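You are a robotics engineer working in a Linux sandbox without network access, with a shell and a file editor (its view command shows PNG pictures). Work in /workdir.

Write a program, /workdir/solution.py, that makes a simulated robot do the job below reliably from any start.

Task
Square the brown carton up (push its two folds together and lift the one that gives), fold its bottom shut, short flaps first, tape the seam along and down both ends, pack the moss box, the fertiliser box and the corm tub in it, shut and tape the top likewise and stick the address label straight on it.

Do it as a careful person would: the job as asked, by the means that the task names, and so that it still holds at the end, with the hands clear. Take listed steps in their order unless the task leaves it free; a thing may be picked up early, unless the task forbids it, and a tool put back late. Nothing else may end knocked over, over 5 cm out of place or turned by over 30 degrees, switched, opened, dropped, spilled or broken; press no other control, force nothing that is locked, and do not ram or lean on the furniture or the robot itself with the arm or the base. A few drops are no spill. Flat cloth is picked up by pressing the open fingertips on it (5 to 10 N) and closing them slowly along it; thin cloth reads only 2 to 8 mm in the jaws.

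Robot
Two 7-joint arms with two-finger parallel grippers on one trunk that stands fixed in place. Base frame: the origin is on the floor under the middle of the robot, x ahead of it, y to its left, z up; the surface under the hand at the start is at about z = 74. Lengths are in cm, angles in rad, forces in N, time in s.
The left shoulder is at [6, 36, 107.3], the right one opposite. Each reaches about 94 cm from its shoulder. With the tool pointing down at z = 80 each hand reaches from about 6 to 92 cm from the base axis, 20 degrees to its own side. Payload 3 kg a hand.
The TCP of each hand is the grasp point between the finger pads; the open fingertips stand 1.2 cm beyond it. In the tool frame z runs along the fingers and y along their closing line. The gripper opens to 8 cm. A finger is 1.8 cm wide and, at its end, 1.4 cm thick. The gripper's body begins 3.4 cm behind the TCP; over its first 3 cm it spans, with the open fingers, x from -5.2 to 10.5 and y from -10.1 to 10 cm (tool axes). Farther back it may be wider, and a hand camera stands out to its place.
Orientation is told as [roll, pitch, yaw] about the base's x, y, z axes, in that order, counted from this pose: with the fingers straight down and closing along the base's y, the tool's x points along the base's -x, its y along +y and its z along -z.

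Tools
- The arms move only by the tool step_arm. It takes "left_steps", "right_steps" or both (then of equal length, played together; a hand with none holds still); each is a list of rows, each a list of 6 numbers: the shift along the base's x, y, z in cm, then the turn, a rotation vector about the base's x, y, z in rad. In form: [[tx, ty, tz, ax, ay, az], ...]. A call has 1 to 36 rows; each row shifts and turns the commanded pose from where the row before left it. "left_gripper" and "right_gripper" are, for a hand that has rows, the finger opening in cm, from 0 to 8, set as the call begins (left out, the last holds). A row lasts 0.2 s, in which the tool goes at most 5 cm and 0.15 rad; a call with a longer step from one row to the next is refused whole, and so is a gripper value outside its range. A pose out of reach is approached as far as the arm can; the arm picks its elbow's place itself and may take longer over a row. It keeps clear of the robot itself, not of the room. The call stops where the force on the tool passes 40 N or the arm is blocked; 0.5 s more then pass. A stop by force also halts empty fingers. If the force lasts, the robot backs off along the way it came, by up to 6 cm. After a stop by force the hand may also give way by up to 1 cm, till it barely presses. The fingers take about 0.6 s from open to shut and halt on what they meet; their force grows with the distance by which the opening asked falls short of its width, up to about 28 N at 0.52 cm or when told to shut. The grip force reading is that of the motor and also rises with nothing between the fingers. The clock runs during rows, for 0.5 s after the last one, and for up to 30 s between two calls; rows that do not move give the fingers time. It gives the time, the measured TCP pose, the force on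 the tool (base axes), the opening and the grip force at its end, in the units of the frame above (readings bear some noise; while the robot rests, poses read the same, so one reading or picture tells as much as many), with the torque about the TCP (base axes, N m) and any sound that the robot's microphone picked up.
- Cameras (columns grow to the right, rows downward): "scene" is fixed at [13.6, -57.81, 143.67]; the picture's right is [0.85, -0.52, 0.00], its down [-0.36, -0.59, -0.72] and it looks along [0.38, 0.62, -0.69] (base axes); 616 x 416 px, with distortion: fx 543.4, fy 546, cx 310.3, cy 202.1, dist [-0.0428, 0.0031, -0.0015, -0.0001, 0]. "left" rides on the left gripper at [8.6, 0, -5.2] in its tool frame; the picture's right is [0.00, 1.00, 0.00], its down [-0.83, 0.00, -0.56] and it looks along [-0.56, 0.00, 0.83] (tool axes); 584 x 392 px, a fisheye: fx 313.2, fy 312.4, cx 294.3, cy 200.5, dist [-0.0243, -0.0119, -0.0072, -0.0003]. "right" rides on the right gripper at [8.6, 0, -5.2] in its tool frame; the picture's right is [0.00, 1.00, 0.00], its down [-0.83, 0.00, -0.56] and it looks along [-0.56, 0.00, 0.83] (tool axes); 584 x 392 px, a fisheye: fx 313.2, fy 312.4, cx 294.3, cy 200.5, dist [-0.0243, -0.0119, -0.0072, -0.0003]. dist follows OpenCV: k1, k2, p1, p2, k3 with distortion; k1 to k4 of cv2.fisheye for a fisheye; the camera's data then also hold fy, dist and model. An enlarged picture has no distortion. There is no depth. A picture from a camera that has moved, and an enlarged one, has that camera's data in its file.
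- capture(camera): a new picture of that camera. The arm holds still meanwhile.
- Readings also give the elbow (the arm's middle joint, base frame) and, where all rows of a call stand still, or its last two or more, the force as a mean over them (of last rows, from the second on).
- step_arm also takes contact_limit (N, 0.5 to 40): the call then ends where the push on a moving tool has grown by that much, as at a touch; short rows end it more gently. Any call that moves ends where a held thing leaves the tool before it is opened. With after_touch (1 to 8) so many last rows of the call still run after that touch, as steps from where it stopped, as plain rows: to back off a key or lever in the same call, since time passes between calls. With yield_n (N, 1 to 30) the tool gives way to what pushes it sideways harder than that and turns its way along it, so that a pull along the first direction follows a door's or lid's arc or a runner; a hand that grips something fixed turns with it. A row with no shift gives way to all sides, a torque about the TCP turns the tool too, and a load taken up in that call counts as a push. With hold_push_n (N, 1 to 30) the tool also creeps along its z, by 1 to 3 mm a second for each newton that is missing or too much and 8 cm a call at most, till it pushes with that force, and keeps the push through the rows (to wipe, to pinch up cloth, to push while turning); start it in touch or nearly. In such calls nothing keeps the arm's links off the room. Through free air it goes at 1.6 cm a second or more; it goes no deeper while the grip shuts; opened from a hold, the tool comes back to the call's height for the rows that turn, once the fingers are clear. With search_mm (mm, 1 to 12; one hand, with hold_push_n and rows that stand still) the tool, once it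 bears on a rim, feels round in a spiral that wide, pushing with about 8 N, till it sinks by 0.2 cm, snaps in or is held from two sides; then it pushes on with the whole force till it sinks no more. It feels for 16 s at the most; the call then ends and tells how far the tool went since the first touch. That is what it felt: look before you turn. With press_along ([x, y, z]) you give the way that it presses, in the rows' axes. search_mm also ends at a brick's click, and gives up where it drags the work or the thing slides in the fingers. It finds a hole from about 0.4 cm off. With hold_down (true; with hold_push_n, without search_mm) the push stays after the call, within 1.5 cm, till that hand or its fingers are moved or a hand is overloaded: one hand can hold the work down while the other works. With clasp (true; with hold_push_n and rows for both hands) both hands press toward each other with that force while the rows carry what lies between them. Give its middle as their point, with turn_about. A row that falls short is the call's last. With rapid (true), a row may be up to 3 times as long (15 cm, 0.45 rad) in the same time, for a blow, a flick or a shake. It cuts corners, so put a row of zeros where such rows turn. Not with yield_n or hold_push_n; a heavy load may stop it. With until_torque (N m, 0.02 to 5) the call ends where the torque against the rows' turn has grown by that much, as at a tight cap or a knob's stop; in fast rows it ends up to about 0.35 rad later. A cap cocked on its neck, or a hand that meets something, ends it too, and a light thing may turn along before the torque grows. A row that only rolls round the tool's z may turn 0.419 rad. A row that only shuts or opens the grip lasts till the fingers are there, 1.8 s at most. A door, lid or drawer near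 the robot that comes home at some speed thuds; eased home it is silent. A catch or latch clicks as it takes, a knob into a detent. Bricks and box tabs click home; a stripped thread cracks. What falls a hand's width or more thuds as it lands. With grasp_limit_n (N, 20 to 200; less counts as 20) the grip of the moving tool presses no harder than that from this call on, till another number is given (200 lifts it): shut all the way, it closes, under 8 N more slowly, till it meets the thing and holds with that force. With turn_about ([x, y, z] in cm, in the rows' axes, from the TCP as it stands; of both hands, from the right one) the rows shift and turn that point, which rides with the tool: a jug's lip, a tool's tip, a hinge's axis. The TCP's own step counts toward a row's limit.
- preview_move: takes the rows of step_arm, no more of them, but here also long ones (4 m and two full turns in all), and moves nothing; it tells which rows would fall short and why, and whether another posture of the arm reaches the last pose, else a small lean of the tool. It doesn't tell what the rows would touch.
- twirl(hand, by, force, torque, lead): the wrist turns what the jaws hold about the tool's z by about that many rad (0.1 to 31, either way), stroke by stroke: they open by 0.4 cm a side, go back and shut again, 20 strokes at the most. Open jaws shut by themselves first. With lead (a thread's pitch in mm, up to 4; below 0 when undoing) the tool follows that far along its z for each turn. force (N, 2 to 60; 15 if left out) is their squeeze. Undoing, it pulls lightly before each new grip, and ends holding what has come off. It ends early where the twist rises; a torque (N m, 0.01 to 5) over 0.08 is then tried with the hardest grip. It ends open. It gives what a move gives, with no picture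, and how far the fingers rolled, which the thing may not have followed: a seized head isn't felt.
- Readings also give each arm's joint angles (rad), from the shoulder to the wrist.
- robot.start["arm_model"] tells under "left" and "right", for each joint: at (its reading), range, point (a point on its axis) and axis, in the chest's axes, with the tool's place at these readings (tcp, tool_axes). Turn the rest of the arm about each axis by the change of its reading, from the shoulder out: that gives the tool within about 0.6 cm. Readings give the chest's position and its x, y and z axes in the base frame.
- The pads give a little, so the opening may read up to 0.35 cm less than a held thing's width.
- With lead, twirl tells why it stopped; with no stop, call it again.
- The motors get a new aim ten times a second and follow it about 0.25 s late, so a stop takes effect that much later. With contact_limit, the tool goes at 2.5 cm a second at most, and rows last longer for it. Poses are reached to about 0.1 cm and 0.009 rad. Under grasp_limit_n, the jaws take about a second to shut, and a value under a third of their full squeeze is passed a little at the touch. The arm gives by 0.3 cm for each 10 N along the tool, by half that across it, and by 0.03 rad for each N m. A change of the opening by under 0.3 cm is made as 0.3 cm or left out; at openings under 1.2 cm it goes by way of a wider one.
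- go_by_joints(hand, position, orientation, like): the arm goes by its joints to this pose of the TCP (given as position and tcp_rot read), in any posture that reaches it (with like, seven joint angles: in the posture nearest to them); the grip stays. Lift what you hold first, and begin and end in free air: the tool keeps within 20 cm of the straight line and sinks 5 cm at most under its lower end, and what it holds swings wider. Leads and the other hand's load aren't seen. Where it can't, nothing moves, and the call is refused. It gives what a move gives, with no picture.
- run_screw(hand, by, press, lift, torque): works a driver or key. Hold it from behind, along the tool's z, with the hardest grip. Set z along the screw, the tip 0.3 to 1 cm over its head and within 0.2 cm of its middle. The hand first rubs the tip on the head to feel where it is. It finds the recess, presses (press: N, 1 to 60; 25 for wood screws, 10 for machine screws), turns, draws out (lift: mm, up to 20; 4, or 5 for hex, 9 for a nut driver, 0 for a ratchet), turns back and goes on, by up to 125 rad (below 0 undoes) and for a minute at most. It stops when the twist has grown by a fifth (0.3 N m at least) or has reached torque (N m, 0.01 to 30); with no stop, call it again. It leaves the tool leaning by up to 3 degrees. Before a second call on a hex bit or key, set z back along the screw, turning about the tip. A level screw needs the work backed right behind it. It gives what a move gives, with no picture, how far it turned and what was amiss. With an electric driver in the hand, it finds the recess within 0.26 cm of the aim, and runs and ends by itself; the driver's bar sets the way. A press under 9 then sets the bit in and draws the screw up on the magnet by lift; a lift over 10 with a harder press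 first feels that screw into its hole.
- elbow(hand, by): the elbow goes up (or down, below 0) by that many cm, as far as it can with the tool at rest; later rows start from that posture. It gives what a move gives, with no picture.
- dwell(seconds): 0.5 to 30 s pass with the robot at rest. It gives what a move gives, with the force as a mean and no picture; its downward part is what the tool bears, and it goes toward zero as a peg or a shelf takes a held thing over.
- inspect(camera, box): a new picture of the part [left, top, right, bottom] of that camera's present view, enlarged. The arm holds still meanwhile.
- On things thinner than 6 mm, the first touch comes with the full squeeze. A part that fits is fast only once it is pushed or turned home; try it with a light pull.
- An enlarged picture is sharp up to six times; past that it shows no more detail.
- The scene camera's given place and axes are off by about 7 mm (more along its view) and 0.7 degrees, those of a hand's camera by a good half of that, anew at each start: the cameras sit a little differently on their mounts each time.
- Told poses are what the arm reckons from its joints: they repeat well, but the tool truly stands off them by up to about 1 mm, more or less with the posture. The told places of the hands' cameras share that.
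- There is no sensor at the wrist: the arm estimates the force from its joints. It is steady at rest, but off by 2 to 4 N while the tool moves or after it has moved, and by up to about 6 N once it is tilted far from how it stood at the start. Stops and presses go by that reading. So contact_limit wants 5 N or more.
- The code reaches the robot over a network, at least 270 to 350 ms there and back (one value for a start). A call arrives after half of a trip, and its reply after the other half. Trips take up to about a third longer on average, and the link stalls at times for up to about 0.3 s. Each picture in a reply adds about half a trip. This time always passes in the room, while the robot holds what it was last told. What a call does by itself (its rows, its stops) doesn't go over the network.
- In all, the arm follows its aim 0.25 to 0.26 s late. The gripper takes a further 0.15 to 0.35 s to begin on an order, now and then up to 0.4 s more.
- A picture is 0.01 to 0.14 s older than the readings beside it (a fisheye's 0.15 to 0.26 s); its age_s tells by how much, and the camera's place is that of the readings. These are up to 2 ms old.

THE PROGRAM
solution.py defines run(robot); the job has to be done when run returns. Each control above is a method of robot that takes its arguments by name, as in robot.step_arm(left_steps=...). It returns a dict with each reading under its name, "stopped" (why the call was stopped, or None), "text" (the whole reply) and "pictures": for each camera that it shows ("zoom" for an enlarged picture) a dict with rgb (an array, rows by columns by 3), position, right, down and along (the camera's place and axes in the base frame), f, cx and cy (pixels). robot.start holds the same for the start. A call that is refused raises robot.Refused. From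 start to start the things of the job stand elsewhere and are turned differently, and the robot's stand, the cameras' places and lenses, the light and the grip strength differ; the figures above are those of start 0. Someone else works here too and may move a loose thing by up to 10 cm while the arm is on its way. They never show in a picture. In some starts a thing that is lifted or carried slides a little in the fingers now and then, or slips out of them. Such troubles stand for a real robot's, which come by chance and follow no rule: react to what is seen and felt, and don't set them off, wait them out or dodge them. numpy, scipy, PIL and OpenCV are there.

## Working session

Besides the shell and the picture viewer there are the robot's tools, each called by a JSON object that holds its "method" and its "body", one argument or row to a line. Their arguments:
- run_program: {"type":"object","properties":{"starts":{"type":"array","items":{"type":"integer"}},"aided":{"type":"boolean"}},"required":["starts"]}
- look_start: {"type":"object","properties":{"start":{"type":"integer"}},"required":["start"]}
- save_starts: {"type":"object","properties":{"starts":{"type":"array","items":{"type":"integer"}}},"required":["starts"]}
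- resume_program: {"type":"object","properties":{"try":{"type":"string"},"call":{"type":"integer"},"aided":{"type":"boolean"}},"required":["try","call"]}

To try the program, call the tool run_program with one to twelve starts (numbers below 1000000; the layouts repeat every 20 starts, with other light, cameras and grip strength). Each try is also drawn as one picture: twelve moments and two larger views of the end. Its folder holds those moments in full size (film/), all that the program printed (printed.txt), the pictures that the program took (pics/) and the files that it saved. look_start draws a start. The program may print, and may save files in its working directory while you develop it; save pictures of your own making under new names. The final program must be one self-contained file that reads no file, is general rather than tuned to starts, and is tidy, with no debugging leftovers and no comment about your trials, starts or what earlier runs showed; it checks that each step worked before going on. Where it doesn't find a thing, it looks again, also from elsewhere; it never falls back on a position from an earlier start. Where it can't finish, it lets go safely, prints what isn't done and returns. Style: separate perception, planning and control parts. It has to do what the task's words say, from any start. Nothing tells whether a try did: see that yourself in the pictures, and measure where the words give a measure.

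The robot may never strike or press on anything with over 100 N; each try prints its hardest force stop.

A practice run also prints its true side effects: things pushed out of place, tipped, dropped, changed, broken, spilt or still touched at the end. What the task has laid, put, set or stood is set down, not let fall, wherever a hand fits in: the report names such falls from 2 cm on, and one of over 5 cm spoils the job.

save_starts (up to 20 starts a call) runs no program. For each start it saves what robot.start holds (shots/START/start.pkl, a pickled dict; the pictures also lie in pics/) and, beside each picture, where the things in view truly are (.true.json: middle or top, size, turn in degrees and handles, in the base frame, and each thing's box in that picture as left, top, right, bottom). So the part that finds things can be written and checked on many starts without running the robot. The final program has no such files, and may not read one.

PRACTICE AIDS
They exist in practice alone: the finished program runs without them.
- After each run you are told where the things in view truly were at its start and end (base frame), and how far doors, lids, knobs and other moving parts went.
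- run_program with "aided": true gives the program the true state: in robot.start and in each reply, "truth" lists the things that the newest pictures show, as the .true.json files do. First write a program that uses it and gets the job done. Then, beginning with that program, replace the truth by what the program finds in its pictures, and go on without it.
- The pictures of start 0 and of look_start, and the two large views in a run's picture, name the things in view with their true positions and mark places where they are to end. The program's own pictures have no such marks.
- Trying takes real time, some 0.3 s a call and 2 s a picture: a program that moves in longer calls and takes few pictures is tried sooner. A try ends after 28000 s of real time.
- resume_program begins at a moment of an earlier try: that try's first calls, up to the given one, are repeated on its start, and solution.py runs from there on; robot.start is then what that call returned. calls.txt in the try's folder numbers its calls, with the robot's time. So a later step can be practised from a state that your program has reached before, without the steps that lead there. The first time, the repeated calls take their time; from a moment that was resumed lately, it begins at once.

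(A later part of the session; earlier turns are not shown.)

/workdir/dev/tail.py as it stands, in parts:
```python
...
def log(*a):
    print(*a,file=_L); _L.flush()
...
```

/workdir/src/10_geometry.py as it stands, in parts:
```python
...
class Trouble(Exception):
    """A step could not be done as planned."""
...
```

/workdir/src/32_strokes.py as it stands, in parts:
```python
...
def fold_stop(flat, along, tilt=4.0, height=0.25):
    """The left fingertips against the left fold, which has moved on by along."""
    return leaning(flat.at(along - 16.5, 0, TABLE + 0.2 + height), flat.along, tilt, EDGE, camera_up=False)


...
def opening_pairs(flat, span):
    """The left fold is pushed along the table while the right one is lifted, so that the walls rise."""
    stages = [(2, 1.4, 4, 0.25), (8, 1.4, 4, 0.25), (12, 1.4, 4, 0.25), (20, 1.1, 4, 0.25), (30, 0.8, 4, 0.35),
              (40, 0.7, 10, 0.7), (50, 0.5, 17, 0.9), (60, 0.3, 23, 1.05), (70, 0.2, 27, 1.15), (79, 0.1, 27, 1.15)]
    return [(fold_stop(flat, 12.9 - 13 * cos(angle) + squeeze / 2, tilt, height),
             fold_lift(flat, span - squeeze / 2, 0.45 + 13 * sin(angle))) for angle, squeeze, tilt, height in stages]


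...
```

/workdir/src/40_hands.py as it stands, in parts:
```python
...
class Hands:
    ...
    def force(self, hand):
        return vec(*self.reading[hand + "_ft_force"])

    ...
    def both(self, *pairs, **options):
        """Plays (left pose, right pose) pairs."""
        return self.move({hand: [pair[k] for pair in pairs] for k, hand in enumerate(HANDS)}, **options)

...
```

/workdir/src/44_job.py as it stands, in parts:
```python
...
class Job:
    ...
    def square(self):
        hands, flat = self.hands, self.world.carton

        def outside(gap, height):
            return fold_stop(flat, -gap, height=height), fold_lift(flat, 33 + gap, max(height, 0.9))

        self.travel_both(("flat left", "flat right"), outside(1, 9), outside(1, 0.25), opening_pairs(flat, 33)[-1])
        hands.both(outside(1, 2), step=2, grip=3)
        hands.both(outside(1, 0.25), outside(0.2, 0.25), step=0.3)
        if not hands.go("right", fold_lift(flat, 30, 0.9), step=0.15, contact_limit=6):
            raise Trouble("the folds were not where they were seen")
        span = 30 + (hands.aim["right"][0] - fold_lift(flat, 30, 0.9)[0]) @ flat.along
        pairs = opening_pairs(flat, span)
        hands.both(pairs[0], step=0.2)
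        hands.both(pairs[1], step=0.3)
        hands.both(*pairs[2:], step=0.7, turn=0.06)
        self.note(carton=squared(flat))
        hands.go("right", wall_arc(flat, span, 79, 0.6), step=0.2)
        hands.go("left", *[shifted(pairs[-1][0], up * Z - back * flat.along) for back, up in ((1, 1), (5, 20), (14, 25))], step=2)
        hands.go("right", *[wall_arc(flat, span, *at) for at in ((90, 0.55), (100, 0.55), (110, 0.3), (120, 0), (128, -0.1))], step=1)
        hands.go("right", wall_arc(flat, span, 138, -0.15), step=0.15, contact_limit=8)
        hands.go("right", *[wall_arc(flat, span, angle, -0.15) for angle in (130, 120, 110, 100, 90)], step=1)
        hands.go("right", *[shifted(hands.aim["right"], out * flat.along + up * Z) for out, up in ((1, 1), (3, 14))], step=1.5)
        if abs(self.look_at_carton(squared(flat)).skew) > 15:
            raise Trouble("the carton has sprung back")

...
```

{"method": "run_program", "body": {
  "starts": [16],
  "aided": true
}}

```text
start 16: the program ran to its end; ended at 149 s after 69 calls; force stops 0; side effects: none; picture: runs/061_start16/film.png
truly, at the start (base frame, cm): brown carton middle [46.3, -8.7, 74.2], turned -107.0 degrees; moss box middle [50.7, 20.8, 76.0], turned -178.0 degrees; brown carton inside top [42.5, -7.5, 80.8], turned -107.0 degrees; fertiliser box middle [50.4, 8.2, 75.5], turned 41.0 degrees; corm tub middle [40.1, 19.6, 76.6], turned 119.0 degrees; address label middle [63.3, 18.0, 81.5], turned -85.0 degrees; brown carton back top flap middle [50.1, -23.4, 75.0], turned to 0.0 degrees (shut 90.0, open 0.0); brown carton right top flap middle [48.7, -26.6, 74.4], turned to -0.0 degrees (shut 90.0, open 0.0); brown carton back wall middle [42.6, -21.1, 75.0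], turned to 178.0 degrees (shut 90.0, open 0.0); label feeder middle [67.2, 18.3, 77.7], turned -85.0 degrees; brown carton front top flap middle [53.9, -11.0, 74.2], turned to 0.0 degrees (shut 90.0, open 0.0); brown carton right wall middle [41.5, -24.5, 74.4], turned to 2.0 degrees (shut 90.0, open 0.0); brown carton left top flap middle [54.5, -7.5, 74.8], turned to 0.0 degrees (shut 90.0, open 0.0); green tape gun middle [51.8, -42.9, 76.9], turned 2.0 degrees; brown carton left wall middle [47.3, -5.3, 74.8], turned to 2.0 degrees (shut 90.0, open 0.0); brown carton back bottom flap middle [35.0, -18.8, 75.0], turned to 0.0 degrees (shut 90.0, open 0.0)
truly, at the end (base frame, cm): moss box middle [50.7, 20.8, 76.0], turned -178.0 degrees; brown carton inside top [39.1, -16.8, 80.8], turned -84.0 degrees; fertiliser box middle [50.4, 8.2, 75.5], turned 41.0 degrees; corm tub middle [40.1, 19.6, 76.6], turned 119.0 degrees; address label middle [63.3, 18.0, 81.5], turned -85.0 degrees; seedling pot middle [44.5, -59.5, 78.0], turned 170.0 degrees; square post middle [61.7, -59.5, 83.2], turned -90.0 degrees; seedling pot middle [53.0, -59.5, 78.0], turned -170.0 degrees; green tape gun middle [52.1, -44.1, 76.9], turned -3.0 degrees; light module middle [39.6, -65.2, 74.9], turned 90.0 degrees; brown carton right wall middle [44.8, -32.8, 74.4], turned to 2.0 degrees (shut 90.0, open 0.0); brown carton back bottom flap middle [36.6, -30.1, 75.0], turned to 0.0 degrees (shut 90.0, open 0.0); square post middle [68.3, -59.5, 83.2], turned -90.0 degrees; brown carton back wall middle [44.4, -29.3, 75.0], turned to 178.0 degrees (shut 90.0, open 0.0)
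truly, parts that move: brown carton back top flap turns from 90 (shut) to 0 (open) degrees: 0 at the start, 0 to 0 on the way, 0 at the end; brown carton right top flap turns from 90 (shut) to 0 (open) degrees: -0 at the start, -0 to 0.1 on the way, 0.1 at the end; brown carton back wall turns from 90 (shut) to 0 (open) degrees: 178 at the start, 178 to 178 on the way, 178 at the end; brown carton front top flap turns from 90 (shut) to 0 (open) degrees: 0 at the start, 0 to 0.1 on the way, 0.1 at the end; brown carton right wall turns from 90 (shut) to 0 (open) degrees: 2 at the start, 2 to 2 on the way, 2 at the end; brown carton left top flap turns from 90 (shut) to 0 (open) degrees: 0 at the start, 0 to 0 on the way, 0 at the end; brown carton left wall turns from 90 (shut) to 0 (open) degrees: 2 at the start, 2 to 2 on the way, 2 at the end; brown carton back bottom flap turns from 90 (shut) to 0 (open) degrees: 0 at the start, 0 to 0 on the way, 0 at the end
```

```bash
cd /workdir && cut -c1-170 runs/061_start16/log.txt | grep -v "#.* \(capt\|go_b\)" | tail -50
```

```text
STEP 0 look the bench over call 0 t=0
  FIT Gun  (51.6 -42.8 2.6) v3 ERR -0.15 0.15 0.6 | z76.9 tilt0
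  FIT Feeder  (68.1 18.6 3.8) v3 ERR 0.88 0.21 -1.2 | z77.7 tilt0
  FIT Article moss (50.6 21.0 92.8) v3 ERR 0.16 0.14 0.8 | z76.0 tilt0
  FIT Article fert (50.2 8.3 41.2) v3 ERR -0.08 0.26 0.2 | z75.5 tilt0
  FIT Article corm (40.0 19.7 0.0) v3 ERR -0.12 0.14 61.0 | z76.6 tilt0
  FIT FlatCarton  (44.4 -14.8 -106.5) v3 ERR -0.15 -0.09 0.3 | z74.2 w2 lT=0 rT=-0 fT=0 bT=0 lB=0 rB=-0 fB=0 bB=0
STEP 1 make room call 21 t=35
  FIT FlatCarton  (44.4 -15.0 -106.1) v2 
  #31 step slide:1831<lay_out:1825 L(47.4 -4.4 77.7) F(-1 -2 1) o4.99 R(41.3 -25.5 77.8) F(1 -1 1) o4.99
  #32 step slide:1832<lay_out:1825 L(47.4 -4.3 76.7) F(0 -0 0) o4.99 R(41.3 -25.5 76.8) F(1 -0 1) o4.99
  #33 step slide:1834<lay_out:1825 L(47.4 -4.3 76.2) F(0 1 5) o4.99 R(41.4 -25.5 76.4) F(-1 -3 10) o4.96
  #34 step slide:1837<lay_out:1825 L(47.4 -4.3 76.2) F(-0 3 10) o4.99 R(41.4 -25.5 76.4) F(-1 -2 10) o4.96
  #35 step slide:1838<lay_out:1825 L(41.5 -3.3 76.2) F(4 0 8) o4.94 R(42.9 -25.2 76.4) F(-0 -2 10) o4.96
  #36 step slide:1839<lay_out:1825 L(41.2 -3.2 85.0) F(-1 0 -1) o4.99 R(42.7 -25.2 85.2) F(1 -1 0) o4.99
  FIT FlatCarton  (42.1 -14.3 -86.8) v2 
  PLACES ['(51.0 -14.3 -91.0)', '(49.5 -12.8 -86.0)', '(51.0 -14.3 -91.0)']
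STEP 2 square the carton call 43 t=84
  #46 step square:1849 L(41.0 4.2 77.3) F(0 -0 0) o3.00 R(43.1 -32.6 77.4) F(1 -1 1) o3.00
  #47 step square:1850 L(41.1 3.4 75.6) F(1 1 -0) o3.00 R(43.1 -31.8 76.3) F(0 -2 1) o3.00
  #48 step square:1851 R(43.1 -31.3 76.3) F(2 -2 1) o3.00 STOP stopped in row 6 (right hand): the force on the tool changed by as muc
  #49 step square:1855 L(41.2 3.5 75.5) F(-2 21 5) o3.01 R(43.1 -31.3 76.3) F(2 -21 1) o3.00
  #50 step square:1856 L(41.2 2.6 75.5) F(-0 0 -0) o3.00 R(43.0 -30.6 77.7) F(-1 -2 0) o3.00
  #51 step square:1857 L(41.9 -6.7 76.2) F(0 2 3) o3.00 R(43.0 -31.2 88.5) F(0 -1 0) o3.00
  #52 step square:1859 R(43.1 -31.3 87.9) F(2 0 0) o3.00
  #53 step square:1860 L(41.0 7.2 100.9) F(-0 -2 -1) o3.00
  #54 step square:1861 R(42.4 -20.8 86.2) F(2 -2 1) o3.00
  #55 step square:1862 R(42.3 -19.2 84.6) F(0 -1 1) o3.00
  #56 step square:1863 R(42.8 -28.8 88.9) F(-0 0 0) o3.00
  #57 step square:1864 R(43.0 -31.8 103.0) F(0 -0 0) o3.00
  MOVED green tape gun (51.8 -42.9 76.9) -> (52.1 -44.1 76.9)
  FIT Carton  (41.2 -22.9 -86.3 62.0 180.0 -93.0 45.4 53.2) v4 ERR -0.13 -2.55 -2.0 | z74.6 w2 lT=0 rT=0 fT=0 bT=0 lB=0 rB=0 fB=0 bB=0
TROUBLE 2 the carton has sprung back
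CRASH Traceback (most recent call last):
  File "solution.py", line 2255, in run
    try: _run(_Proxy(robot)); log('END')
         ~~~~^^^^^^^^^^^^^^^
  File "solution.py", line 2140, in run
    step()
    ~~~~^^
  File "solution.py", line 2245, in step
    try: fn()
         ~~^^
  File "solution.py", line 1866, in square
    raise Trouble("the carton has sprung back")
<run_path>.Trouble: the carton has sprung back
```

```bash
cd /workdir && sed -n 1,61p dev/p1.py; grep -v "^ *$" runs/014_start16/log.txt | cut -c1-200 | head -40
```

```text
def lean(axis, d): return rot(axis, math.radians(d))
def cpose(b, tag='', name=None, cams=('left','right')):
    T = tru(b, tag, cams=cams, name=name); g = lambda n: T.get('brown carton '+n)
    e = t = None
    for n,s in (('front top flap',1),('front bottom flap',-1),('back top flap',-1),('back bottom flap',1)):
        if g(n): e = s*unit(g(n)['axis']); break
    for n in ('left wall','right wall','back wall'):
        if g(n): t = -unit(g(n)['axis'])
    n = np.cross(e,t)
    if g('left wall') and g('right wall'): m = (V(*g('left wall')['centre'])+V(*g('right wall')['centre']))/2
    elif 'brown carton' in T and g('back wall'): m = (V(*T['brown carton']['centre'])+V(*g('back wall')['centre']))/2
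    elif g('back wall'): m = V(*g('back wall')['centre'])-6.675*n
    else: m = V(*T['brown carton']['centre'])+6.675*n
    print('   m', np.round(m,2), 'e', np.round(e,2), 't', np.round(t,2))
    return m, e, t
def drag(b, c, e, c2, e2):
    def P(c,e,z): 
        R = frame_zx(-Z,-e); return (c-6*e+(z+1.05)*Z,R),(c+16*e+(z+1.45)*Z,R)
    def go(ps,**k): return b.move(left=[p[0] for p in ps], right=[p[1] for p in ps], **k)
    go([P(c,e,14)],lg=5,rg=5); go([P(c,e,2)],v=2); go([P(c,e,1.2)],v=0.3)
    go([P(c,e,0.6)],v=0.15); print('drag', b.force('left'), b.force('right'))
    go([P(c2,e2,0.6)],v=1,w=0.05); print('drag', b.force('left'), b.force('right'))
    go([P(c2,e2,6)],v=2)
def square(b, c, e, top=133):
    a = np.cross(Z,e)
    R0 = frame_zx(-Z, -e)
    RLf = lambda t: lean(a,-t)@R0
    RR = lean(a, 4)@R0
    le = lambda R: R@V(-0.85,0,1.2)
    re = RR@V(0.85,0,1.2)
    O = c - 10*e
    def L(s, t=4, z=0.25): return (O+s*e+z*Z-le(RLf(t)), RLf(t))
    def Rr(s, z): return (O+s*e+z*Z-re, RR)
    b.move(left=L(-1,z=6), right=Rr(34,6), lg=3, rg=3)
    b.move(left=L(-1,z=2), right=Rr(34,2), v=2)
    b.move(left=[L(-1),L(-0.1)], right=[Rr(34,.9),Rr(33.3,.9)], v=0.3)
    b.move(right=Rr(30,.9), v=0.15, contact_limit=6)
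    w = (b.cmd['right'][0]+re-O)@e; print('touch at', w)
    def rep(tag):
        r = b.pose('right')[0]+re-O
        tru(b,tag+' %.2f %.2f'%(r@e,r[2]), cams=('right',))
    def both(t, pre, tl=4, zl=0.25, dz=0.1):
        t = math.radians(t)
        return L(-0.1+13*(1-math.cos(t))+pre/2, tl, zl), Rr(w-pre/2, 0.35+dz+13*math.sin(t))
    def go(ps, **k): b.move(left=[p[0] for p in ps], right=[p[1] for p in ps], **k)
    go([both(2,1.4)], v=0.2)
    go([both(8,1.4)], v=0.3); rep('a8')
    go([both(12,1.4),both(20,1.1),both(30,.8,4,.35),both(40,.7,10,.7),both(50,.5,17,.9)], v=0.7); rep('a50')
    go([both(60,.3,23,1.05),both(70,.2,27,1.15),both(79,.1,27,1.15)], v=0.7, w=0.06); rep('a79')
    s0 = 13*(1-math.cos(math.radians(79)))
    def arc(t, dn=0):
        t = math.radians(t); return Rr(w-13+s0+13*math.cos(t), 0.45+13*math.sin(t)-dn)
    b.move(right=arc(79,.6), v=0.2); rep('dn')
    p,R = b.cmd['left']
    b.move(left=[(p-1*e+1*Z,R),(p-5*e+20*Z,R),(p-14*e+25*Z,R0)], v=2)
    b.move(right=[arc(t,.55) for t in (90,100)]+[arc(110,.3),arc(120,0),arc(128,-.1)], v=1); rep('a128')
    b.move(right=[arc(138,-.15)], v=0.15, contact_limit=8); rep('top')
    b.move(right=[arc(t,-.15) for t in (130,120,110,100,90)], v=1); rep('b90')
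    p = b.cmd['right'][0]
    b.move(right=[(p+1*e+1*Z,RR),(p+3*e+14*Z,RR)], v=1.5)
LIKE = {'left':[0.3,0.4,0.3,2.2,1.6,0.7,0.7], 'right':[0.3,0.5,-0.6,2.3,1.3,1.4,0.4]}
drag [-2.2  2.2  8.2] [ 0.4 -0.8 12.1]
drag [2.3 0.5 7.2] [-2.1 -0.2  9. ]
## dragged C[44.1, -9.0, 74.2] y-90.0 t0 BBF=0 BTF=0 BW=178 FBF=0.1 LBF=0 LTF=0 LW=2 RBF=-0 RTF=-0 RW=2  FL [-1.1, 0.2, -1.6] FR [0.3, -0.8, -0.6]
touch at 32.8383627887862
## a8 32.82 2.31 C[44.1, -8.9, 74.2] y-90.0 t0 BTF=0 BW=172.1 FBF=0.1 FTF=0.1 LBF=0 LTF=0 LW=7.9 RBF=-0 RTF=-0 RW=7.9  FL [-1.7, 17.2, 4.3] FR [1.4, -17.7, 0.1]
## a50 32.73 10.44 C[44.1, -13.6, 74.5] y-90.0 t2 BBF=0 BTF=0 BW=126.9 FTF=0.1 LBF=0 LTF=0 LW=53.1 RBF=-0 RTF=-0 RW=53.1  FL [-0.3, 5.0, -1.7] FR [1.1, -5.9, 4.1]
## a79 32.86 13.18 C[44.0, -19.9, 74.6] y-90.0 t2 BBF=0 BTF=0 BW=96.3 FTF=0.1 LBF=0 LTF=0 LW=83.7 RBF=-0 RTF=-0 RW=83.7  FL [0.6, 5.2, -1.8] FR [1.0, -5.3, 0.6]
## dn 32.97 13.09 C[44.1, -19.7, 74.2] y-90.0 t0 BBF=0 BTF=0 BW=100 FBF=0.1 LBF=0 LTF=0 LW=80 RBF=-0 RTF=-0 RW=80  FL [1.1, 2.6, -0.2] FR [0.1, -5.4, 15.3]
## a128 22.36 10.78 C[43.9, -19.4, 74.2] y-90.0 t0 BBF=0 BTF=0 BW=51.7 FBF=0.2 FTF=0.1 LTF=0 LW=128.3 RBF=-0 RTF=-0 RW=128.3  FL [0.8, -0.7, -0.3] FR [0.4, -2.5, 2.3]
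## top 21.23 9.79 C[43.9, -19.4, 74.2] y-90.0 t0 BBF=0 BTF=0 BW=45 FBF=0.2 FTF=0.1 LTF=0 LW=135 RBF=-0 RTF=-0 RW=135  FL [-0.2, -0.8, -0.2] FR [1.9, 0.7, 2.1]
## b90 30.37 13.52 C[43.9, -19.3, 74.2] y-90.0 t0 BBF=0 BTF=0 BW=90.4 FBF=0.2 FTF=0.1 LTF=0 LW=89.6 RBF=-0 RTF=-0 RW=89.6  FL [-1.0, -1.1, -0.3] FR [0.6, 0.0, 0.5]
## sq C[43.9, -19.3, 74.2] y-90.0 t0 BBF=0 BTF=0 BW=93.5 FTF=0.1 LBF=0 LTF=0 LW=86.5 RBF=-0 RTF=-0 RW=86.5  FL [-0.8, -1.6, -0.4] FR [1.6, -1.4, -0.6]
   m [ 43.9  -19.65  80.85] e [ 0. -1.  0.] t [ 1. -0. -0.]
 t=63.7 
    l [43.9, 1.83, 107.97] [-0.005, 0.962, 1.565] F [0.6, 0.3, -1.0] op 3.0 0.1 q [0.56, -0.25, 0.02, 2.49, 1.33, 0.79, 1.18]
    r [43.92, -41.08, 107.97] [0.0, 0.96, -1.571] F [1.0, 2.3, -0.8] op 3.0 0.0 q [-0.45, -0.24, -0.07, 2.42, 0.78, 1.57, 0.8]
## clasp C[44.6, -19.1, 76.7] y-84.0 t14 BBF=0 BW=110.3 FBF=0.2 FTF=0.1 LBF=0 LTF=0 LW=69.7 RBF=-0 RTF=-0 RW=69.7  FL [0.1, 2.3, -0.5] FR [2.5, -2.1, -0.8]
   m [ 44.65 -19.7   83.3 ] e [ 0.09 -0.96  0.25] t [ 1.   0.1 -0. ]
stopped: stopped in row 19 (left hand): the force on the tool passed its limit at 51 N (the readings are from after the stop); th
 t=75.9 STOP
    l [51.75, -8.04, 88.9] [1.047, 0.82, 2.45] F [-1.2, 2.5, 12.0] op 2.77 0.0 q [0.38, 0.57, 0.16, 1.98, 1.5, 1.09, 1.33]
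    r [51.43, -31.0, 86.85] [-1.024, 0.798, -2.426] F [2.8, -5.5, 0.8] op 3.01 0.1 q [-0.18, 0.49, -0.08, 2.14, 0.95, 1.52, 1.11]
## stop C[45.7, -17.1, 75.9] y-82.0 t10 BBF=0 BTF=1.6 BW=109.3 FBF=0.2 FTF=6.7 LBF=0 LTF=-3.8 LW=70.7 RBF=0.1 RTF=-0 RW=70.7  FL [-1.2, 2.5, 12.0] FR [2.8, -5.5, 0.8]
```

```bash
cd /workdir && grep -n "^def main" -A14 runs/014_start16/solution.py | cut -c1-160; grep -n "square(b" -B6 runs/014_start16/solution.py | tail -12 | cut -c1-160; sed -n 8,22p runs/014_start16/calls.txt | cut -c1-220
```

```text
222:def main(b, robot):
223-    T = truth0(robot)['brown carton']
224-    c = V(*T['centre']); c[2]=74; e=dirv(T['yaw'])
225-    drag(b, c, e, V(44,-9,74), -Y)
226-    T = tru(b,'dragged', cams=('scene','right'))['brown carton']
227-    c = V(*T['centre']); c[2]=74; e=dirv(T['yaw'])
228-    square(b,c,e)
229-    m,e,t = cpose(b,'sq')
230-    to_sides(b,m,e); b.show()
231-    turn(b,m,e,(11.05,6.85),None,(0,2),1,V(50,-19,0),-Y)
232-    m,e,t = cpose(b,'up',name='up')
233-    short_flaps(b,m,e,74+15.6)
134-    go([P(c,e,0.6)],v=0.15); print('drag', b.force('left'), b.force('right'))
135-    go([P(c2,e2,0.6)],v=1,w=0.05); print('drag', b.force('left'), b.force('right'))
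136-    go([P(c2,e2,6)],v=2)
137:def square(b, c, e, top=133):
--
222-def main(b, robot):
223-    T = truth0(robot)['brown carton']
224-    c = V(*T['centre']); c[2]=74; e=dirv(T['yaw'])
225-    drag(b, c, e, V(44,-9,74), -Y)
226-    T = tru(b,'dragged', cams=('scene','right'))['brown carton']
227-    c = V(*T['centre']); c[2]=74; e=dirv(T['yaw'])
228:    square(b,c,e)
8 14.4 s capture
9 16.0 s step_arm
10 17.4 s step_arm
11 20.1 s step_arm
12 22.2 s step_arm
13 23.9 s step_arm
14 25.8 s step_arm
15 26.2 s capture
16 30.1 s step_arm
17 30.5 s capture
18 33.4 s step_arm
19 33.8 s capture
20 35.7 s step_arm
21 36.0 s capture
22 40.5 s step_arm
```

```bash
cd /workdir && sed -i 's/TABLE + 0.2 + height/TABLE + height/' src/32_strokes.py && python3 - <<'E'
p='src/44_job.py'; s=open(p).read()
s=s.replace('''        hands.both(pairs[1], step=0.3)
''','''        hands.both(pairs[1], step=0.3)
        if (hands.force("right") - hands.force("left")) @ flat.along < 12:
            raise Trouble("the fingers slid off the fold")
''')
open(p,'w').write(s)
E
cat > lg <<'E'
#!/bin/bash
# ./lg run [n] : compact log
cut -c1-175 /workdir/runs/$1/log.txt | grep -v "#.* \(capt\|go_b\)" | grep -v '^  File\|^    \|^CRASH' | sed 's/ step / /; s/stopped in row/row/' | tail -${2:-60}
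E
./build 99 061_start16 2
```

```text
call 43
```

{"method": "resume_program", "body": {
  "try": "061_start16",
  "call": 43,
  "aided": true
}}

```text
start 16: the program ran to its end; ended at 103 s after 8 calls; force stops 1, the hardest at 40 N; side effects: carton right is still touched; carton back is still touched; carton left is still touched; picture: runs/062_start16/film.png
truly, at the start (base frame, cm): brown carton middle [46.3, -8.7, 74.2], turned -107.0 degrees; moss box middle [50.7, 20.8, 76.0], turned -178.0 degrees; brown carton inside top [42.5, -7.5, 80.8], turned -107.0 degrees; fertiliser box middle [50.4, 8.2, 75.5], turned 41.0 degrees; corm tub middle [40.1, 19.6, 76.6], turned 119.0 degrees; address label middle [63.3, 18.0, 81.5], turned -85.0 degrees; brown carton back top flap middle [50.1, -23.4, 75.0], turned to 0.0 degrees (shut 90.0, open 0.0); brown carton right top flap middle [48.7, -26.6, 74.4], turned to -0.0 degrees (shut 90.0, open 0.0); brown carton back wall middle [42.6, -21.1, 75.0], turned to 178.0 degrees (shut 90.0, open 0.0); label feeder middle [67.2, 18.3, 77.7], turned -85.0 degrees; brown carton front top flap middle [53.9, -11.0, 74.2], turned to 0.0 degrees (shut 90.0, open 0.0); brown carton right wall middle [41.5, -24.5, 74.4], turned to 2.0 degrees (shut 90.0, open 0.0); brown carton left top flap middle [54.5, -7.5, 74.8], turned to 0.0 degrees (shut 90.0, open 0.0); green tape gun middle [51.8, -42.9, 76.9], turned 2.0 degrees; brown carton left wall middle [47.3, -5.3, 74.8], turned to 2.0 degrees (shut 90.0, open 0.0); brown carton back bottom flap middle [35.0, -18.8, 75.0], turned to 0.0 degrees (shut 90.0, open 0.0)
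truly, at the end (base frame, cm): brown carton middle [41.8, -8.6, 74.5], turned -87.0 degrees; moss box middle [50.7, 20.8, 76.0], turned -178.0 degrees; brown carton inside top [37.9, -8.6, 81.2], turned -87.0 degrees; fertiliser box middle [50.4, 8.2, 75.5], turned 41.0 degrees; corm tub middle [40.1, 19.6, 76.6], turned 119.0 degrees; address label middle [63.3, 18.0, 81.5], turned -85.0 degrees; brown carton left wall middle [41.6, -4.5, 77.1], turned to 21.2 degrees (shut 90.0, open 0.0); brown carton left bottom flap middle [34.1, -4.9, 77.1], turned to 0.0 degrees (shut 90.0, open 0.0); brown carton left top flap middle [49.1, -4.0, 77.1], turned to 0.0 degrees (shut 90.0, open 0.0); brown carton right bottom flap middle [35.3, -25.0, 77.4], turned to 0.0 degrees (shut 90.0, open 0.0); brown carton back wall middle [42.6, -20.5, 80.0], turned to 158.8 degrees (shut 90.0, open 0.0); brown carton back bottom flap middle [34.7, -20.9, 80.0], turned to 0.0 degrees (shut 90.0, open 0.0); brown carton front bottom flap middle [34.0, -9.0, 74.5], turned to 0.2 degrees (shut 90.0, open 0.0); brown carton front top flap middle [49.7, -8.1, 74.5], turned to 0.1 degrees (shut 90.0, open 0.0); brown carton back top flap middle [50.4, -20.0, 80.0], turned to 0.0 degrees (shut 90.0, open 0.0); green tape gun middle [51.8, -42.9, 76.9], turned 2.0 degrees
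truly, parts that move: brown carton back top flap turns from 90 (shut) to 0 (open) degrees: 0 at the start, 0 to 0 on the way, 0 at the end; brown carton right top flap turns from 90 (shut) to 0 (open) degrees: -0 at the start, -0 to -0 on the way, -0 at the end; brown carton back wall turns from 90 (shut) to 0 (open) degrees: 178 at the start, 158.8 to 178 on the way, 158.8 at the end; brown carton front top flap turns from 90 (shut) to 0 (open) degrees: 0 at the start, 0 to 0.1 on the way, 0.1 at the end; brown carton right wall turns from 90 (shut) to 0 (open) degrees: 2 at the start, 2 to 21.2 on the way, 21.2 at the end; brown carton left top flap turns from 90 (shut) to 0 (open) degrees: 0 at the start, 0 to 0 on the way, 0 at the end; brown carton left wall turns from 90 (shut) to 0 (open) degrees: 2 at the start, 2 to 21.2 on the way, 21.2 at the end; brown carton back bottom flap turns from 90 (shut) to 0 (open) degrees: 0 at the start, 0 to 0 on the way, 0 at the end
```

```bash
cd /workdir && ./lg 062_start16; grep -i -A3 "stopped" runs/062_start16/printed.txt | head; grep -n "def move" -A32 dev/base.py
```

```text
STEP 2 square the carton call 43 t=84
  #46 square:1849 L(41.1 4.1 77.1) F(-0 -0 1) o3.00 R(43.2 -32.6 77.1) F(1 0 1) o3.00
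  #47 square:1850 L(41.1 3.4 75.3) F(1 0 0) o3.00 R(43.1 -31.8 76.1) F(1 -0 1) o3.00
  #48 square:1851 R(43.1 -31.4 76.1) F(2 -2 0) o3.00 STOP row 6 (right hand): the force on the tool changed by as muc
  #49 square:1855 L(41.1 3.4 75.3) F(-1 20 5) o3.01 R(43.1 -31.4 76.1) F(2 -22 1) o2.98
  #50 square:1856 L(41.1 3.4 75.3) F(0 22 6) o3.01 R(43.1 -31.3 77.4) F(2 -22 0) o2.98
  #51 square:1859 L(41.1 2.4 75.3) F(-1 4 3) o2.98 R(43.1 -31.4 81.3) F(1 -5 2) o3.00 STOP row 8 (left hand): the force on the tool passed its limit a
TROUBLE 2 a move was stopped: row 8 (left hand): the force on the tool passed its limit at 40 N (the readings are from after the stop); the commanded pose is now th
<run_path>.Trouble: a move was stopped: row 8 (left hand): the force on the tool passed its limit at 40 N (the readings are from after the stop); the commanded pose

45:    def move(s, left=None, right=None, v=4.0, w=0.13, lg=None, rg=None, **kw):
46-        paths = {}
47-        for h, p in (('left', left), ('right', right)):
48-            if p is not None:
49-                paths[h] = [s.cmd[h]] + (list(p) if isinstance(p, list) else [p])
50-        m = max(len(p) for p in paths.values())
51-        rows = {h: [] for h in paths}
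52-        for i in range(m - 1):
53-            d = {}
54-            for h, p in paths.items():
55-                a, b = p[min(i, len(p) - 1)], p[min(i + 1, len(p) - 1)]
56-                d[h] = (np.asarray(b[0], float) - a[0], rvec(b[1] @ a[1].T))
57-            n = max(1, *[math.ceil(max(np.linalg.norm(t) / v, np.linalg.norm(r) / w) - 1e-6) for t, r in d.values()])
58-            for h, (t, r) in d.items():
59-                rows[h] += [[float(x) for x in np.r_[t, r] / n]] * n
60-        N = len(next(iter(rows.values())))
61-        for k in range(0, N, 36):
62-            a = {h + '_steps': rows[h][k:k + 36] for h in rows}
63-            if lg is not None: a['left_gripper'] = lg
64-            if rg is not None: a['right_gripper'] = rg
65-            s.last = s.r.step_arm(**a, **kw)
66-            if s.last['stopped']:
67-                for h in paths: s.cmd[h] = s.pose(h)
68-                if 'contact_limit' not in kw:
69-                    print('stopped:', s.last['stopped'][:120]); s.show(); tru(s,'stop',cams=('scene','left','right'),name='stop'); raise Abort()
70-                return False
71-        for h, p in paths.items():
72-            s.cmd[h] = (np.asarray(p[-1][0], float), p[-1][1])
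73-            q, Q = s.pose(h); dp = np.linalg.norm(q-s.cmd[h][0]); dr = np.linalg.norm(rvec(Q@s.cmd[h][1].T))
74-            if dp > 1.2+np.linalg.norm(s.force(h))/15 or dr > 0.08:
75-                print('SHORT', h, round(dp,2), round(dr,3), s.last['text'][:300]); s.show(); raise Abort()
76-        return True
77-    def joints(s, h, p, R, like=None):
```

```bash
cd /workdir && python3 - <<'E'
p='src/32_strokes.py'; s=open(p).read()
s=s.replace('''    stages = [(2, 1.4, 4, 0.25), (8, 1.4, 4, 0.25), (12, 1.4, 4, 0.25), (20, 1.1, 4, 0.25), (30, 0.8, 4, 0.35),
              (40, 0.7, 10, 0.7),''','''    stages = [(2, 1.4, 4, 0.25), (8, 1.3, 4, 0.25), (13, 1.0, 4, 0.3), (20, 0.8, 4, 0.35), (30, 0.7, 4, 0.4),
              (40, 0.6, 10, 0.7),''')
open(p,'w').write(s)
p='src/44_job.py'; s=open(p).read()
s=s.replace('''        hands.both(*pairs[2:], step=0.7, turn=0.06)
''','''        for pair in pairs[2:]:
            hands.both(pair, step=0.5, turn=0.06)
''')
open(p,'w').write(s)
E
./build 99 061_start16 2
```

```text
call 43
```

{"method": "resume_program", "body": {
  "try": "061_start16",
  "call": 43,
  "aided": true
}}

```text
start 16: the program ran to its end; ended at 338 s after 104 calls; force stops 0; side effects: carton front bottom is still touched; picture: runs/063_start16/film.png
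truly, at the start (base frame, cm): brown carton middle [46.3, -8.7, 74.2], turned -107.0 degrees; moss box middle [50.7, 20.8, 76.0], turned -178.0 degrees; brown carton inside top [42.5, -7.5, 80.8], turned -107.0 degrees; fertiliser box middle [50.4, 8.2, 75.5], turned 41.0 degrees; corm tub middle [40.1, 19.6, 76.6], turned 119.0 degrees; address label middle [63.3, 18.0, 81.5], turned -85.0 degrees; brown carton back top flap middle [50.1, -23.4, 75.0], turned to 0.0 degrees (shut 90.0, open 0.0); brown carton right top flap middle [48.7, -26.6, 74.4], turned to -0.0 degrees (shut 90.0, open 0.0); brown carton back wall middle [42.6, -21.1, 75.0], turned to 178.0 degrees (shut 90.0, open 0.0); label feeder middle [67.2, 18.3, 77.7], turned -85.0 degrees; brown carton front top flap middle [53.9, -11.0, 74.2], turned to 0.0 degrees (shut 90.0, open 0.0); brown carton right wall middle [41.5, -24.5, 74.4], turned to 2.0 degrees (shut 90.0, open 0.0); brown carton left top flap middle [54.5, -7.5, 74.8], turned to 0.0 degrees (shut 90.0, open 0.0); green tape gun middle [51.8, -42.9, 76.9], turned 2.0 degrees; brown carton left wall middle [47.3, -5.3, 74.8], turned to 2.0 degrees (shut 90.0, open 0.0); brown carton back bottom flap middle [35.0, -18.8, 75.0], turned to 0.0 degrees (shut 90.0, open 0.0)
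truly, at the end (base frame, cm): brown carton middle [54.4, -11.3, 85.1], turned -80.0 degrees; moss box middle [50.7, 20.8, 76.0], turned -178.0 degrees; brown carton inside top [61.0, -10.1, 89.1], turned -80.0 degrees; fertiliser box middle [50.4, 8.2, 75.5], turned 41.0 degrees; corm tub middle [40.1, 19.6, 76.6], turned 119.0 degrees; address label middle [63.3, 18.0, 81.5], turned -85.0 degrees; brown carton front bottom flap middle [54.7, -11.3, 93.0], turned to 4.5 degrees (shut 90.0, open 0.0); brown carton right bottom flap middle [62.4, -17.2, 89.9], turned to 79.9 degrees (shut 90.0, open 0.0); brown carton right wall middle [62.9, -20.4, 85.1], turned to 87.6 degrees (shut 90.0, open 0.0); brown carton front top flap middle [54.3, -11.3, 77.3], turned to -2.5 degrees (shut 90.0, open 0.0); brown carton right top flap middle [62.9, -20.4, 77.6], turned to -0.0 degrees (shut 90.0, open 0.0); brown carton left bottom flap middle [59.7, -3.6, 89.9], turned to 80.3 degrees (shut 90.0, open 0.0); brown carton back bottom flap middle [67.6, -9.5, 93.0], turned to 1.3 degrees (shut 90.0, open 0.0); brown carton back wall middle [67.7, -9.5, 85.1], turned to 92.4 degrees (shut 90.0, open 0.0); brown carton left wall middle [59.3, -0.4, 85.1], turned to 87.6 degrees (shut 90.0, open 0.0); brown carton back top flap middle [67.6, -9.5, 77.3], turned to 2.3 degrees (shut 90.0, open 0.0)
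truly, parts that move: brown carton back top flap turns from 90 (shut) to 0 (open) degrees: 0 at the start, 0 to 15.2 on the way, 2.3 at the end; brown carton right top flap turns from 90 (shut) to 0 (open) degrees: -0 at the start, -0 to -0 on the way, -0 at the end; brown carton back wall turns from 90 (shut) to 0 (open) degrees: 178 at the start, 45 to 178 on the way, 92.4 at the end; brown carton front top flap turns from 90 (shut) to 0 (open) degrees: 0 at the start, -2.7 to 2.2 on the way, -2.5 at the end; brown carton right wall turns from 90 (shut) to 0 (open) degrees: 2 at the start, 2 to 135 on the way, 87.6 at the end; brown carton left top flap turns from 90 (shut) to 0 (open) degrees: 0 at the start, 0 to 0 on the way, 0 at the end; brown carton left wall turns from 90 (shut) to 0 (open) degrees: 2 at the start, 2 to 135 on the way, 87.6 at the end; brown carton back bottom flap turns from 90 (shut) to 0 (open) degrees: 0 at the start, -2 to 7.3 on the way, 1.3 at the end
```

```bash
cd /workdir && ./lg 063_start16 90
```

```text
STEP 2 square the carton call 43 t=84
  #46 square:1849 L(41.0 4.1 77.1) F(-1 -0 0) o3.00 R(43.2 -32.7 77.2) F(1 -1 1) o3.00
  #47 square:1850 L(41.1 3.4 75.3) F(1 0 0) o3.00 R(43.1 -31.9 76.0) F(1 -0 1) o3.00
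  #48 square:1851 R(43.1 -31.3 76.1) F(2 -2 1) o3.00 STOP row 6 (right hand): the force on the tool changed by as muc
  #49 square:1855 L(41.1 3.5 75.3) F(-1 21 6) o2.98 R(43.1 -31.3 76.1) F(2 -23 2) o3.00
  #50 square:1856 L(41.1 3.4 75.3) F(-1 20 5) o2.98 R(43.1 -31.2 77.4) F(1 -19 1) o3.00
  #51 square:1860 L(41.1 3.2 75.3) F(0 16 2) o2.98 R(43.1 -31.3 78.5) F(2 -13 1) o3.00
  #52 square:1860 L(41.1 2.7 75.3) F(-1 15 1) o2.98 R(43.1 -31.3 80.1) F(2 -13 1) o3.00
  #53 square:1860 L(41.1 1.8 75.3) F(-1 14 1) o2.98 R(43.1 -31.2 82.2) F(1 -13 5) o3.00
  #54 square:1860 L(41.2 0.5 75.5) F(-0 8 -1) o2.98 R(43.1 -31.2 84.0) F(2 -10 6) o3.01
  #55 square:1860 L(41.3 -1.0 75.6) F(-1 8 -2) o3.00 R(43.1 -31.2 85.7) F(2 -7 4) o3.01
  #56 square:1860 L(41.4 -2.8 75.7) F(0 4 -2) o3.00 R(43.1 -31.2 86.9) F(1 -4 3) o3.00
  #57 square:1860 L(41.5 -4.8 75.7) F(1 3 -2) o3.00 R(43.1 -31.2 87.8) F(1 -4 1) o3.00
  #58 square:1860 L(41.7 -6.7 75.8) F(-0 5 -2) o3.00 R(43.1 -31.2 88.4) F(1 -4 1) o3.01
  #59 square:1862 R(43.1 -31.4 88.3) F(-1 -5 15) o3.08
  #60 square:1863 L(40.9 7.2 100.8) F(-0 -1 -1) o3.00
  #61 square:1864 R(42.4 -20.7 85.9) F(1 -1 2) o3.00
  #62 square:1865 R(42.4 -19.5 85.0) F(2 2 4) o3.00 STOP row 14 (right hand): the force on the tool changed by as mu
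  #63 square:1866 R(42.9 -28.9 88.6) F(0 -1 1) o3.00
  #64 square:1867 R(43.1 -31.9 102.7) F(1 -1 -1) o3.00
  FIT Carton  (42.2 -18.7 -86.6 4.2 1.5 5.2 4.1 1.5) v4 ERR 0.07 -0.12 -0.0 | z80.8 w85 lT=0 rT=-0 fT=0 bT=0 lB=0 rB=0 fB=0 bB=0
STEP 3 stand it bottom up call 76 t=158
  #78 stand:1879<stand_on_flaps:1891 L(29.4 -9.3 84.3) F(-2 -1 1) o3.00
  #79 stand:1880<stand_on_flaps:1891 L(32.0 -9.1 82.8) F(-2 -2 -1) o3.00
  #80 stand:1882<stand_on_flaps:1891 L(31.9 -9.1 82.8) F(-2 -2 -0) o0.32
  #81 stand:1883<stand_on_flaps:1891 L(53.2 -4.1 97.9) F(-1 0 -2) o0.33
  #82 stand:1884<stand_on_flaps:1891 L(53.2 -4.2 95.6) F(-1 0 1) o0.33
  #83 stand:1885<stand_on_flaps:1891 L(53.2 -4.1 95.0) F(-1 0 1) o0.33
  #84 stand:1886<stand_on_flaps:1891 L(53.2 -4.1 95.0) F(-1 0 1) o3.03
  #85 stand:1887<stand_on_flaps:1891 L(58.2 -4.2 103.6) F(-0 1 -1) o3.03
  FIT Carton  (51.9 -14.2 -86.5 3.8 2.6 3.8 60.0 5.6) v4 ERR -0.05 0.13 0.7 | z85.1 w86 lT=0 rT=-0 fT=0 bT=0 lB=0 rB=0 fB=0 bB=0
STEP 4 fold the bottom's short flaps call 96 t=202
  #99 fold_short_flaps:1962 L(51.0 -0.8 92.7) F(1 1 -0) o4.04 R(52.7 -27.7 92.6) F(1 -1 1) o4.00
  #100 fold_short_flaps:1963 L(51.4 -6.0 90.2) F(0 2 9) o4.04 R(52.4 -22.5 90.0) F(2 -3 10) o4.00
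  #101 fold_short_flaps:1964 L(51.3 -5.7 89.2) F(0 -5 4) o4.04 R(52.5 -22.7 89.2) F(2 5 7) o4.00
  #102 dwel fold_short_flaps:1965 L(51.3 -5.7 89.2) F(0 -5 4) o4.02 R(52.5 -22.7 89.2) F(2 5 7) o4.00
  #103 fold_short_flaps:1966 L(51.1 -3.0 96.3) F(-1 -0 -1) o4.04 R(52.6 -25.5 96.2) F(1 0 1) o4.00
  #104 fold_short_flaps:1967 L(50.8 1.5 108.3) F(1 -1 -1) o4.04 R(52.9 -29.9 108.2) F(3 -1 -0) o4.00
  FIT Carton  (52.1 -14.2 -85.2 2.2 80.0 80.0 96.0 7.9) v4 ERR 0.07 0.27 0.2 | z85.1 w88 lT=0 rT=-0 fT=-0 bT=1 lB=80 rB=80 fB=0 bB=-0
STEP 5 shut and tape the bottom call 115 t=252
  #118 fold_long_flaps:1981<tape:2070 R(54.7 -14.0 96.5) F(2 -1 2) o8.00
  #119 fold_long_flaps:1982<tape:2070 R(54.6 -13.9 90.8) F(1 -1 5) o8.00
  #120 fold_long_flaps:1983<tape:2070 L(42.3 -15.0 94.6) F(-1 -2 -0) o5.03
  #121 fold_long_flaps:1984<tape:2070 L(48.5 -14.6 91.3) F(-7 -2 5) o5.03
  #122 fold_long_flaps:1985<tape:2070 L(48.5 -14.7 91.2) F(-8 -1 9) o5.05
  #123 fold_long_flaps:1986<tape:2070 R(55.6 -13.9 100.1) F(1 -1 0) o8.00
  #124 fold_long_flaps:1988<tape:2070 R(61.9 -10.4 102.5) F(2 -2 -1) o4.99
  #125 fold_long_flaps:1989<tape:2070 R(61.9 -10.4 95.5) F(2 -2 0) o4.99
  #126 fold_long_flaps:1990<tape:2070 R(54.9 -11.0 91.3) F(1 -3 9) o4.99
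  #127 dwel fold_long_flaps:1991<tape:2070 L(48.8 -14.5 90.8) F(0 -3 -0) o5.03 R(54.9 -11.0 91.3) F(1 -2 8) o4.99
  #128 fold_long_flaps:1992<tape:2070 L(42.9 -15.0 101.8) F(-1 -2 -1) o5.03
  #132 fold_long_flaps:1995<tape:2070 L(49.2 -19.8 97.3) F(-2 -2 0) o8.00
  #133 fold_long_flaps:1996<tape:2070 L(52.0 -19.8 92.5) F(-5 -6 5) o8.00
  #134 fold_long_flaps:1997<tape:2070 L(52.0 -19.8 90.9) F(-5 -7 11) o8.00
  #135 fold_long_flaps:1998<tape:2070 R(57.6 -10.8 107.0) F(1 -1 -0) o4.99
  FIT Carton  (57.5 -12.7 -83.0 3.2 90.0 90.0 90.0 90.0) v2 ERR -0.40 -0.39 -0.5 | z85.1 w87 rT=-0 fT=-3 bT=5 lB=86 rB=93 fB=4 bB=1
  #141 lean_holder:2002<tape:2077 L(53.0 -19.0 90.8) F(-2 -4 8) o8.00
TROUBLE 5 the tape gun was not found
<run_path>.Trouble: the tape gun was not found
```

```bash
cd /workdir && ls runs/063_start16/film runs/063_start16/ | head -60 | tr '\n' ' '; grep -n "def long2" -A30 dev/p1.py | cut -c1-200; grep -n "def long_flaps" -A22 dev/p1.py | cut -c1-200
```

```text
runs/063_start16/: calls.txt data.pkl film film.png log.txt pics printed.txt s107.png s109.png s112.png s114.png s137.png s139.png s143.png s145.png s147.png s68.png s70.png s73.png s75.png s88.png s90.png s93.png s95.png solution.py state2.pkl state3.pkl state4.pkl state5.pkl  runs/063_start16/film: 00_82s.png 01_96s.png 02_109s.png 03_124s.png 04_140s.png 05_158s.png 06_190s.png 07_214s.png 08_241s.png 09_273s.png 10_312s.png 11_338s.png 210:def long2(b, m, e, a0=-57):
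211-    h = m+4.55*Z; f=np.cross(Z,e)
212-    A=lambda z,s=0,x=3: spin(side(-f,m+(4.2+0.35+z)*Z+x*f+s*e,18,edge=-0.85))
213-    B=lambda a,r,tau: push_pose(h,f,a,r,tau)
214-    p,R=B(a0-12,5,72); travel(b,'left',p-4*R[:,2]+2*Z,R,[1.0,0.1,0.3,2.4,-1.4,1.0,-0.8])
215-    travel(b,'right',*A(12,0.2),[0.2,0.3,0,1.8,0,1.5,-3.0])
216-    b.move(right=A(5.5,0.2),rg=8,v=2); b.move(right=[A(3,0.2),A(1.5,0),A(-0.3)],v=0.4); cpose(b,'held',cams=('right','scene'),name='held')
217-    b.move(left=(p,R),lg=5,v=1.5)
218-    for a,r,t in ((a0/2,5,70),(0,5,70),(20,4.8,70),(45,4.5,70),(70,4.3,68),(94,4.2,64)):
219-        b.move(left=B(a,r,t),v=0.5); cpose(b,'b%d'%a,cams=('left',))
220-    b.move(left=(b.cmd['left'][0]-0.3*Z,b.cmd['left'][1]),v=0.2)
221-    b.move(right=A(8,0,4),v=1.5); cpose(b,'left holds',cams=('right',))
222-    C=lambda a,r,tau: push_pose(h,-f,a,r,tau,True,-3)
223-    p,R=C(a0,5,5); b.move(right=[(p+1.5*f+7*Z,R)],v=2,rg=5); b.move(right=(p+1.5*f,R),v=1)
224-    for a,r,t in ((a0,5,5),(a0*2/3,5,10),(a0/3,5,15),(0,5,20),(20,4.8,20),(45,4.5,20),(70,4.2,20),(90,4,20),(97,4,20)):
225-        b.move(right=C(a,r,t),v=0.5); cpose(b,'c%d'%a,cams=('right',))
226-    b.last=b.r.dwell(seconds=6); cpose(b,'both',cams=('left','right','scene'),name='both')
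227-    b.move(left=[B(60,4.2,64),B(20,5,64),B(-10,12,55)],v=1); cpose(b,'rest',cams=('left','right'))
106:def long_flaps(b, m, e, a0=-25):
107-    h = m+4.55*Z; f=np.cross(Z,e)
108-    P = lambda a,r: [flap_pose(h,f,6.5,a,r,55,shift=1.5), spin(flap_pose(h,-f,6.5,a,r,20,shift=1.5))]
109-    l,r = P(a0,5)
110-    b.joints('right',r[0]+V(2,-8,14),r[1],like=[0.2,0.3,0,1.8,0,1.5,-3.0])
111-    b.joints('left',l[0]+V(-3,4,12),l[1],like=[1.0,0.1,0.3,2.4,-1.4,1.0,-0.8]); b.show()
112-    go2(b,[[(l[0]+5*Z,l[1]),(r[0]+5*Z,r[1])],P(a0,5)],v=2,lg=7,rg=7)
113-    go2(b,[P(0,5),P(15,4.7)],v=0.5)
114-    for a,r in ((25,4.5),(35,4.2),(50,3.8),(80,3),(95,3)):
115-        go2(b,[P(a,r)],v=0.3); tru(b,'l%d'%a,cams=('left',))
116-    b.last=b.r.dwell(seconds=6); tru(b,'l92',cams=('left','right','scene'),name='l92')
117-    go2(b,[P(60,3.4),P(20,5),P(-10,12)],v=1)
118-def stand(b, m, e, m2, e2, foot=4.9):
119-    def P(k, back=0, lift=0):
120-        ang=90*k; r=math.radians(ang); ee=unit(e+(e2-e)*k); f=np.cross(Z,ee); Q=lean(-ee,ang)
121-        mm=m+(m2-m)*k; mm[2]=74+6.85*math.cos(r)+foot*math.sin(r)+lift
122-        R=Q@lean(-ee,-60)@frame_zy(-Z,ee)
123-        return mm+Q@(-10.17*ee-9.7*f+2*Z)-back*R[:,2], R
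124-    p,R=P(0,5); travel(b,'left',p+V(0,4,14),R,[1.1,0.3,0.3,2.3,-1.6,1.1,-0.5]); b.move(left=(p,R),lg=3,v=3)
125-    b.move(left=P(0,3),v=2); b.move(left=P(0),v=1)
126-    b.move(left=P(0),lg=0); b.last=b.r.dwell(seconds=1)
127-    b.move(left=[P(k/9,lift=min(3,k)) for k in range(1,10)],v=1.5,w=0.08); cpose(b,'k',cams=('left',))
128-    b.move(left=P(1,lift=0.6),v=1); b.move(left=P(1,lift=0.05),v=0.2)
```

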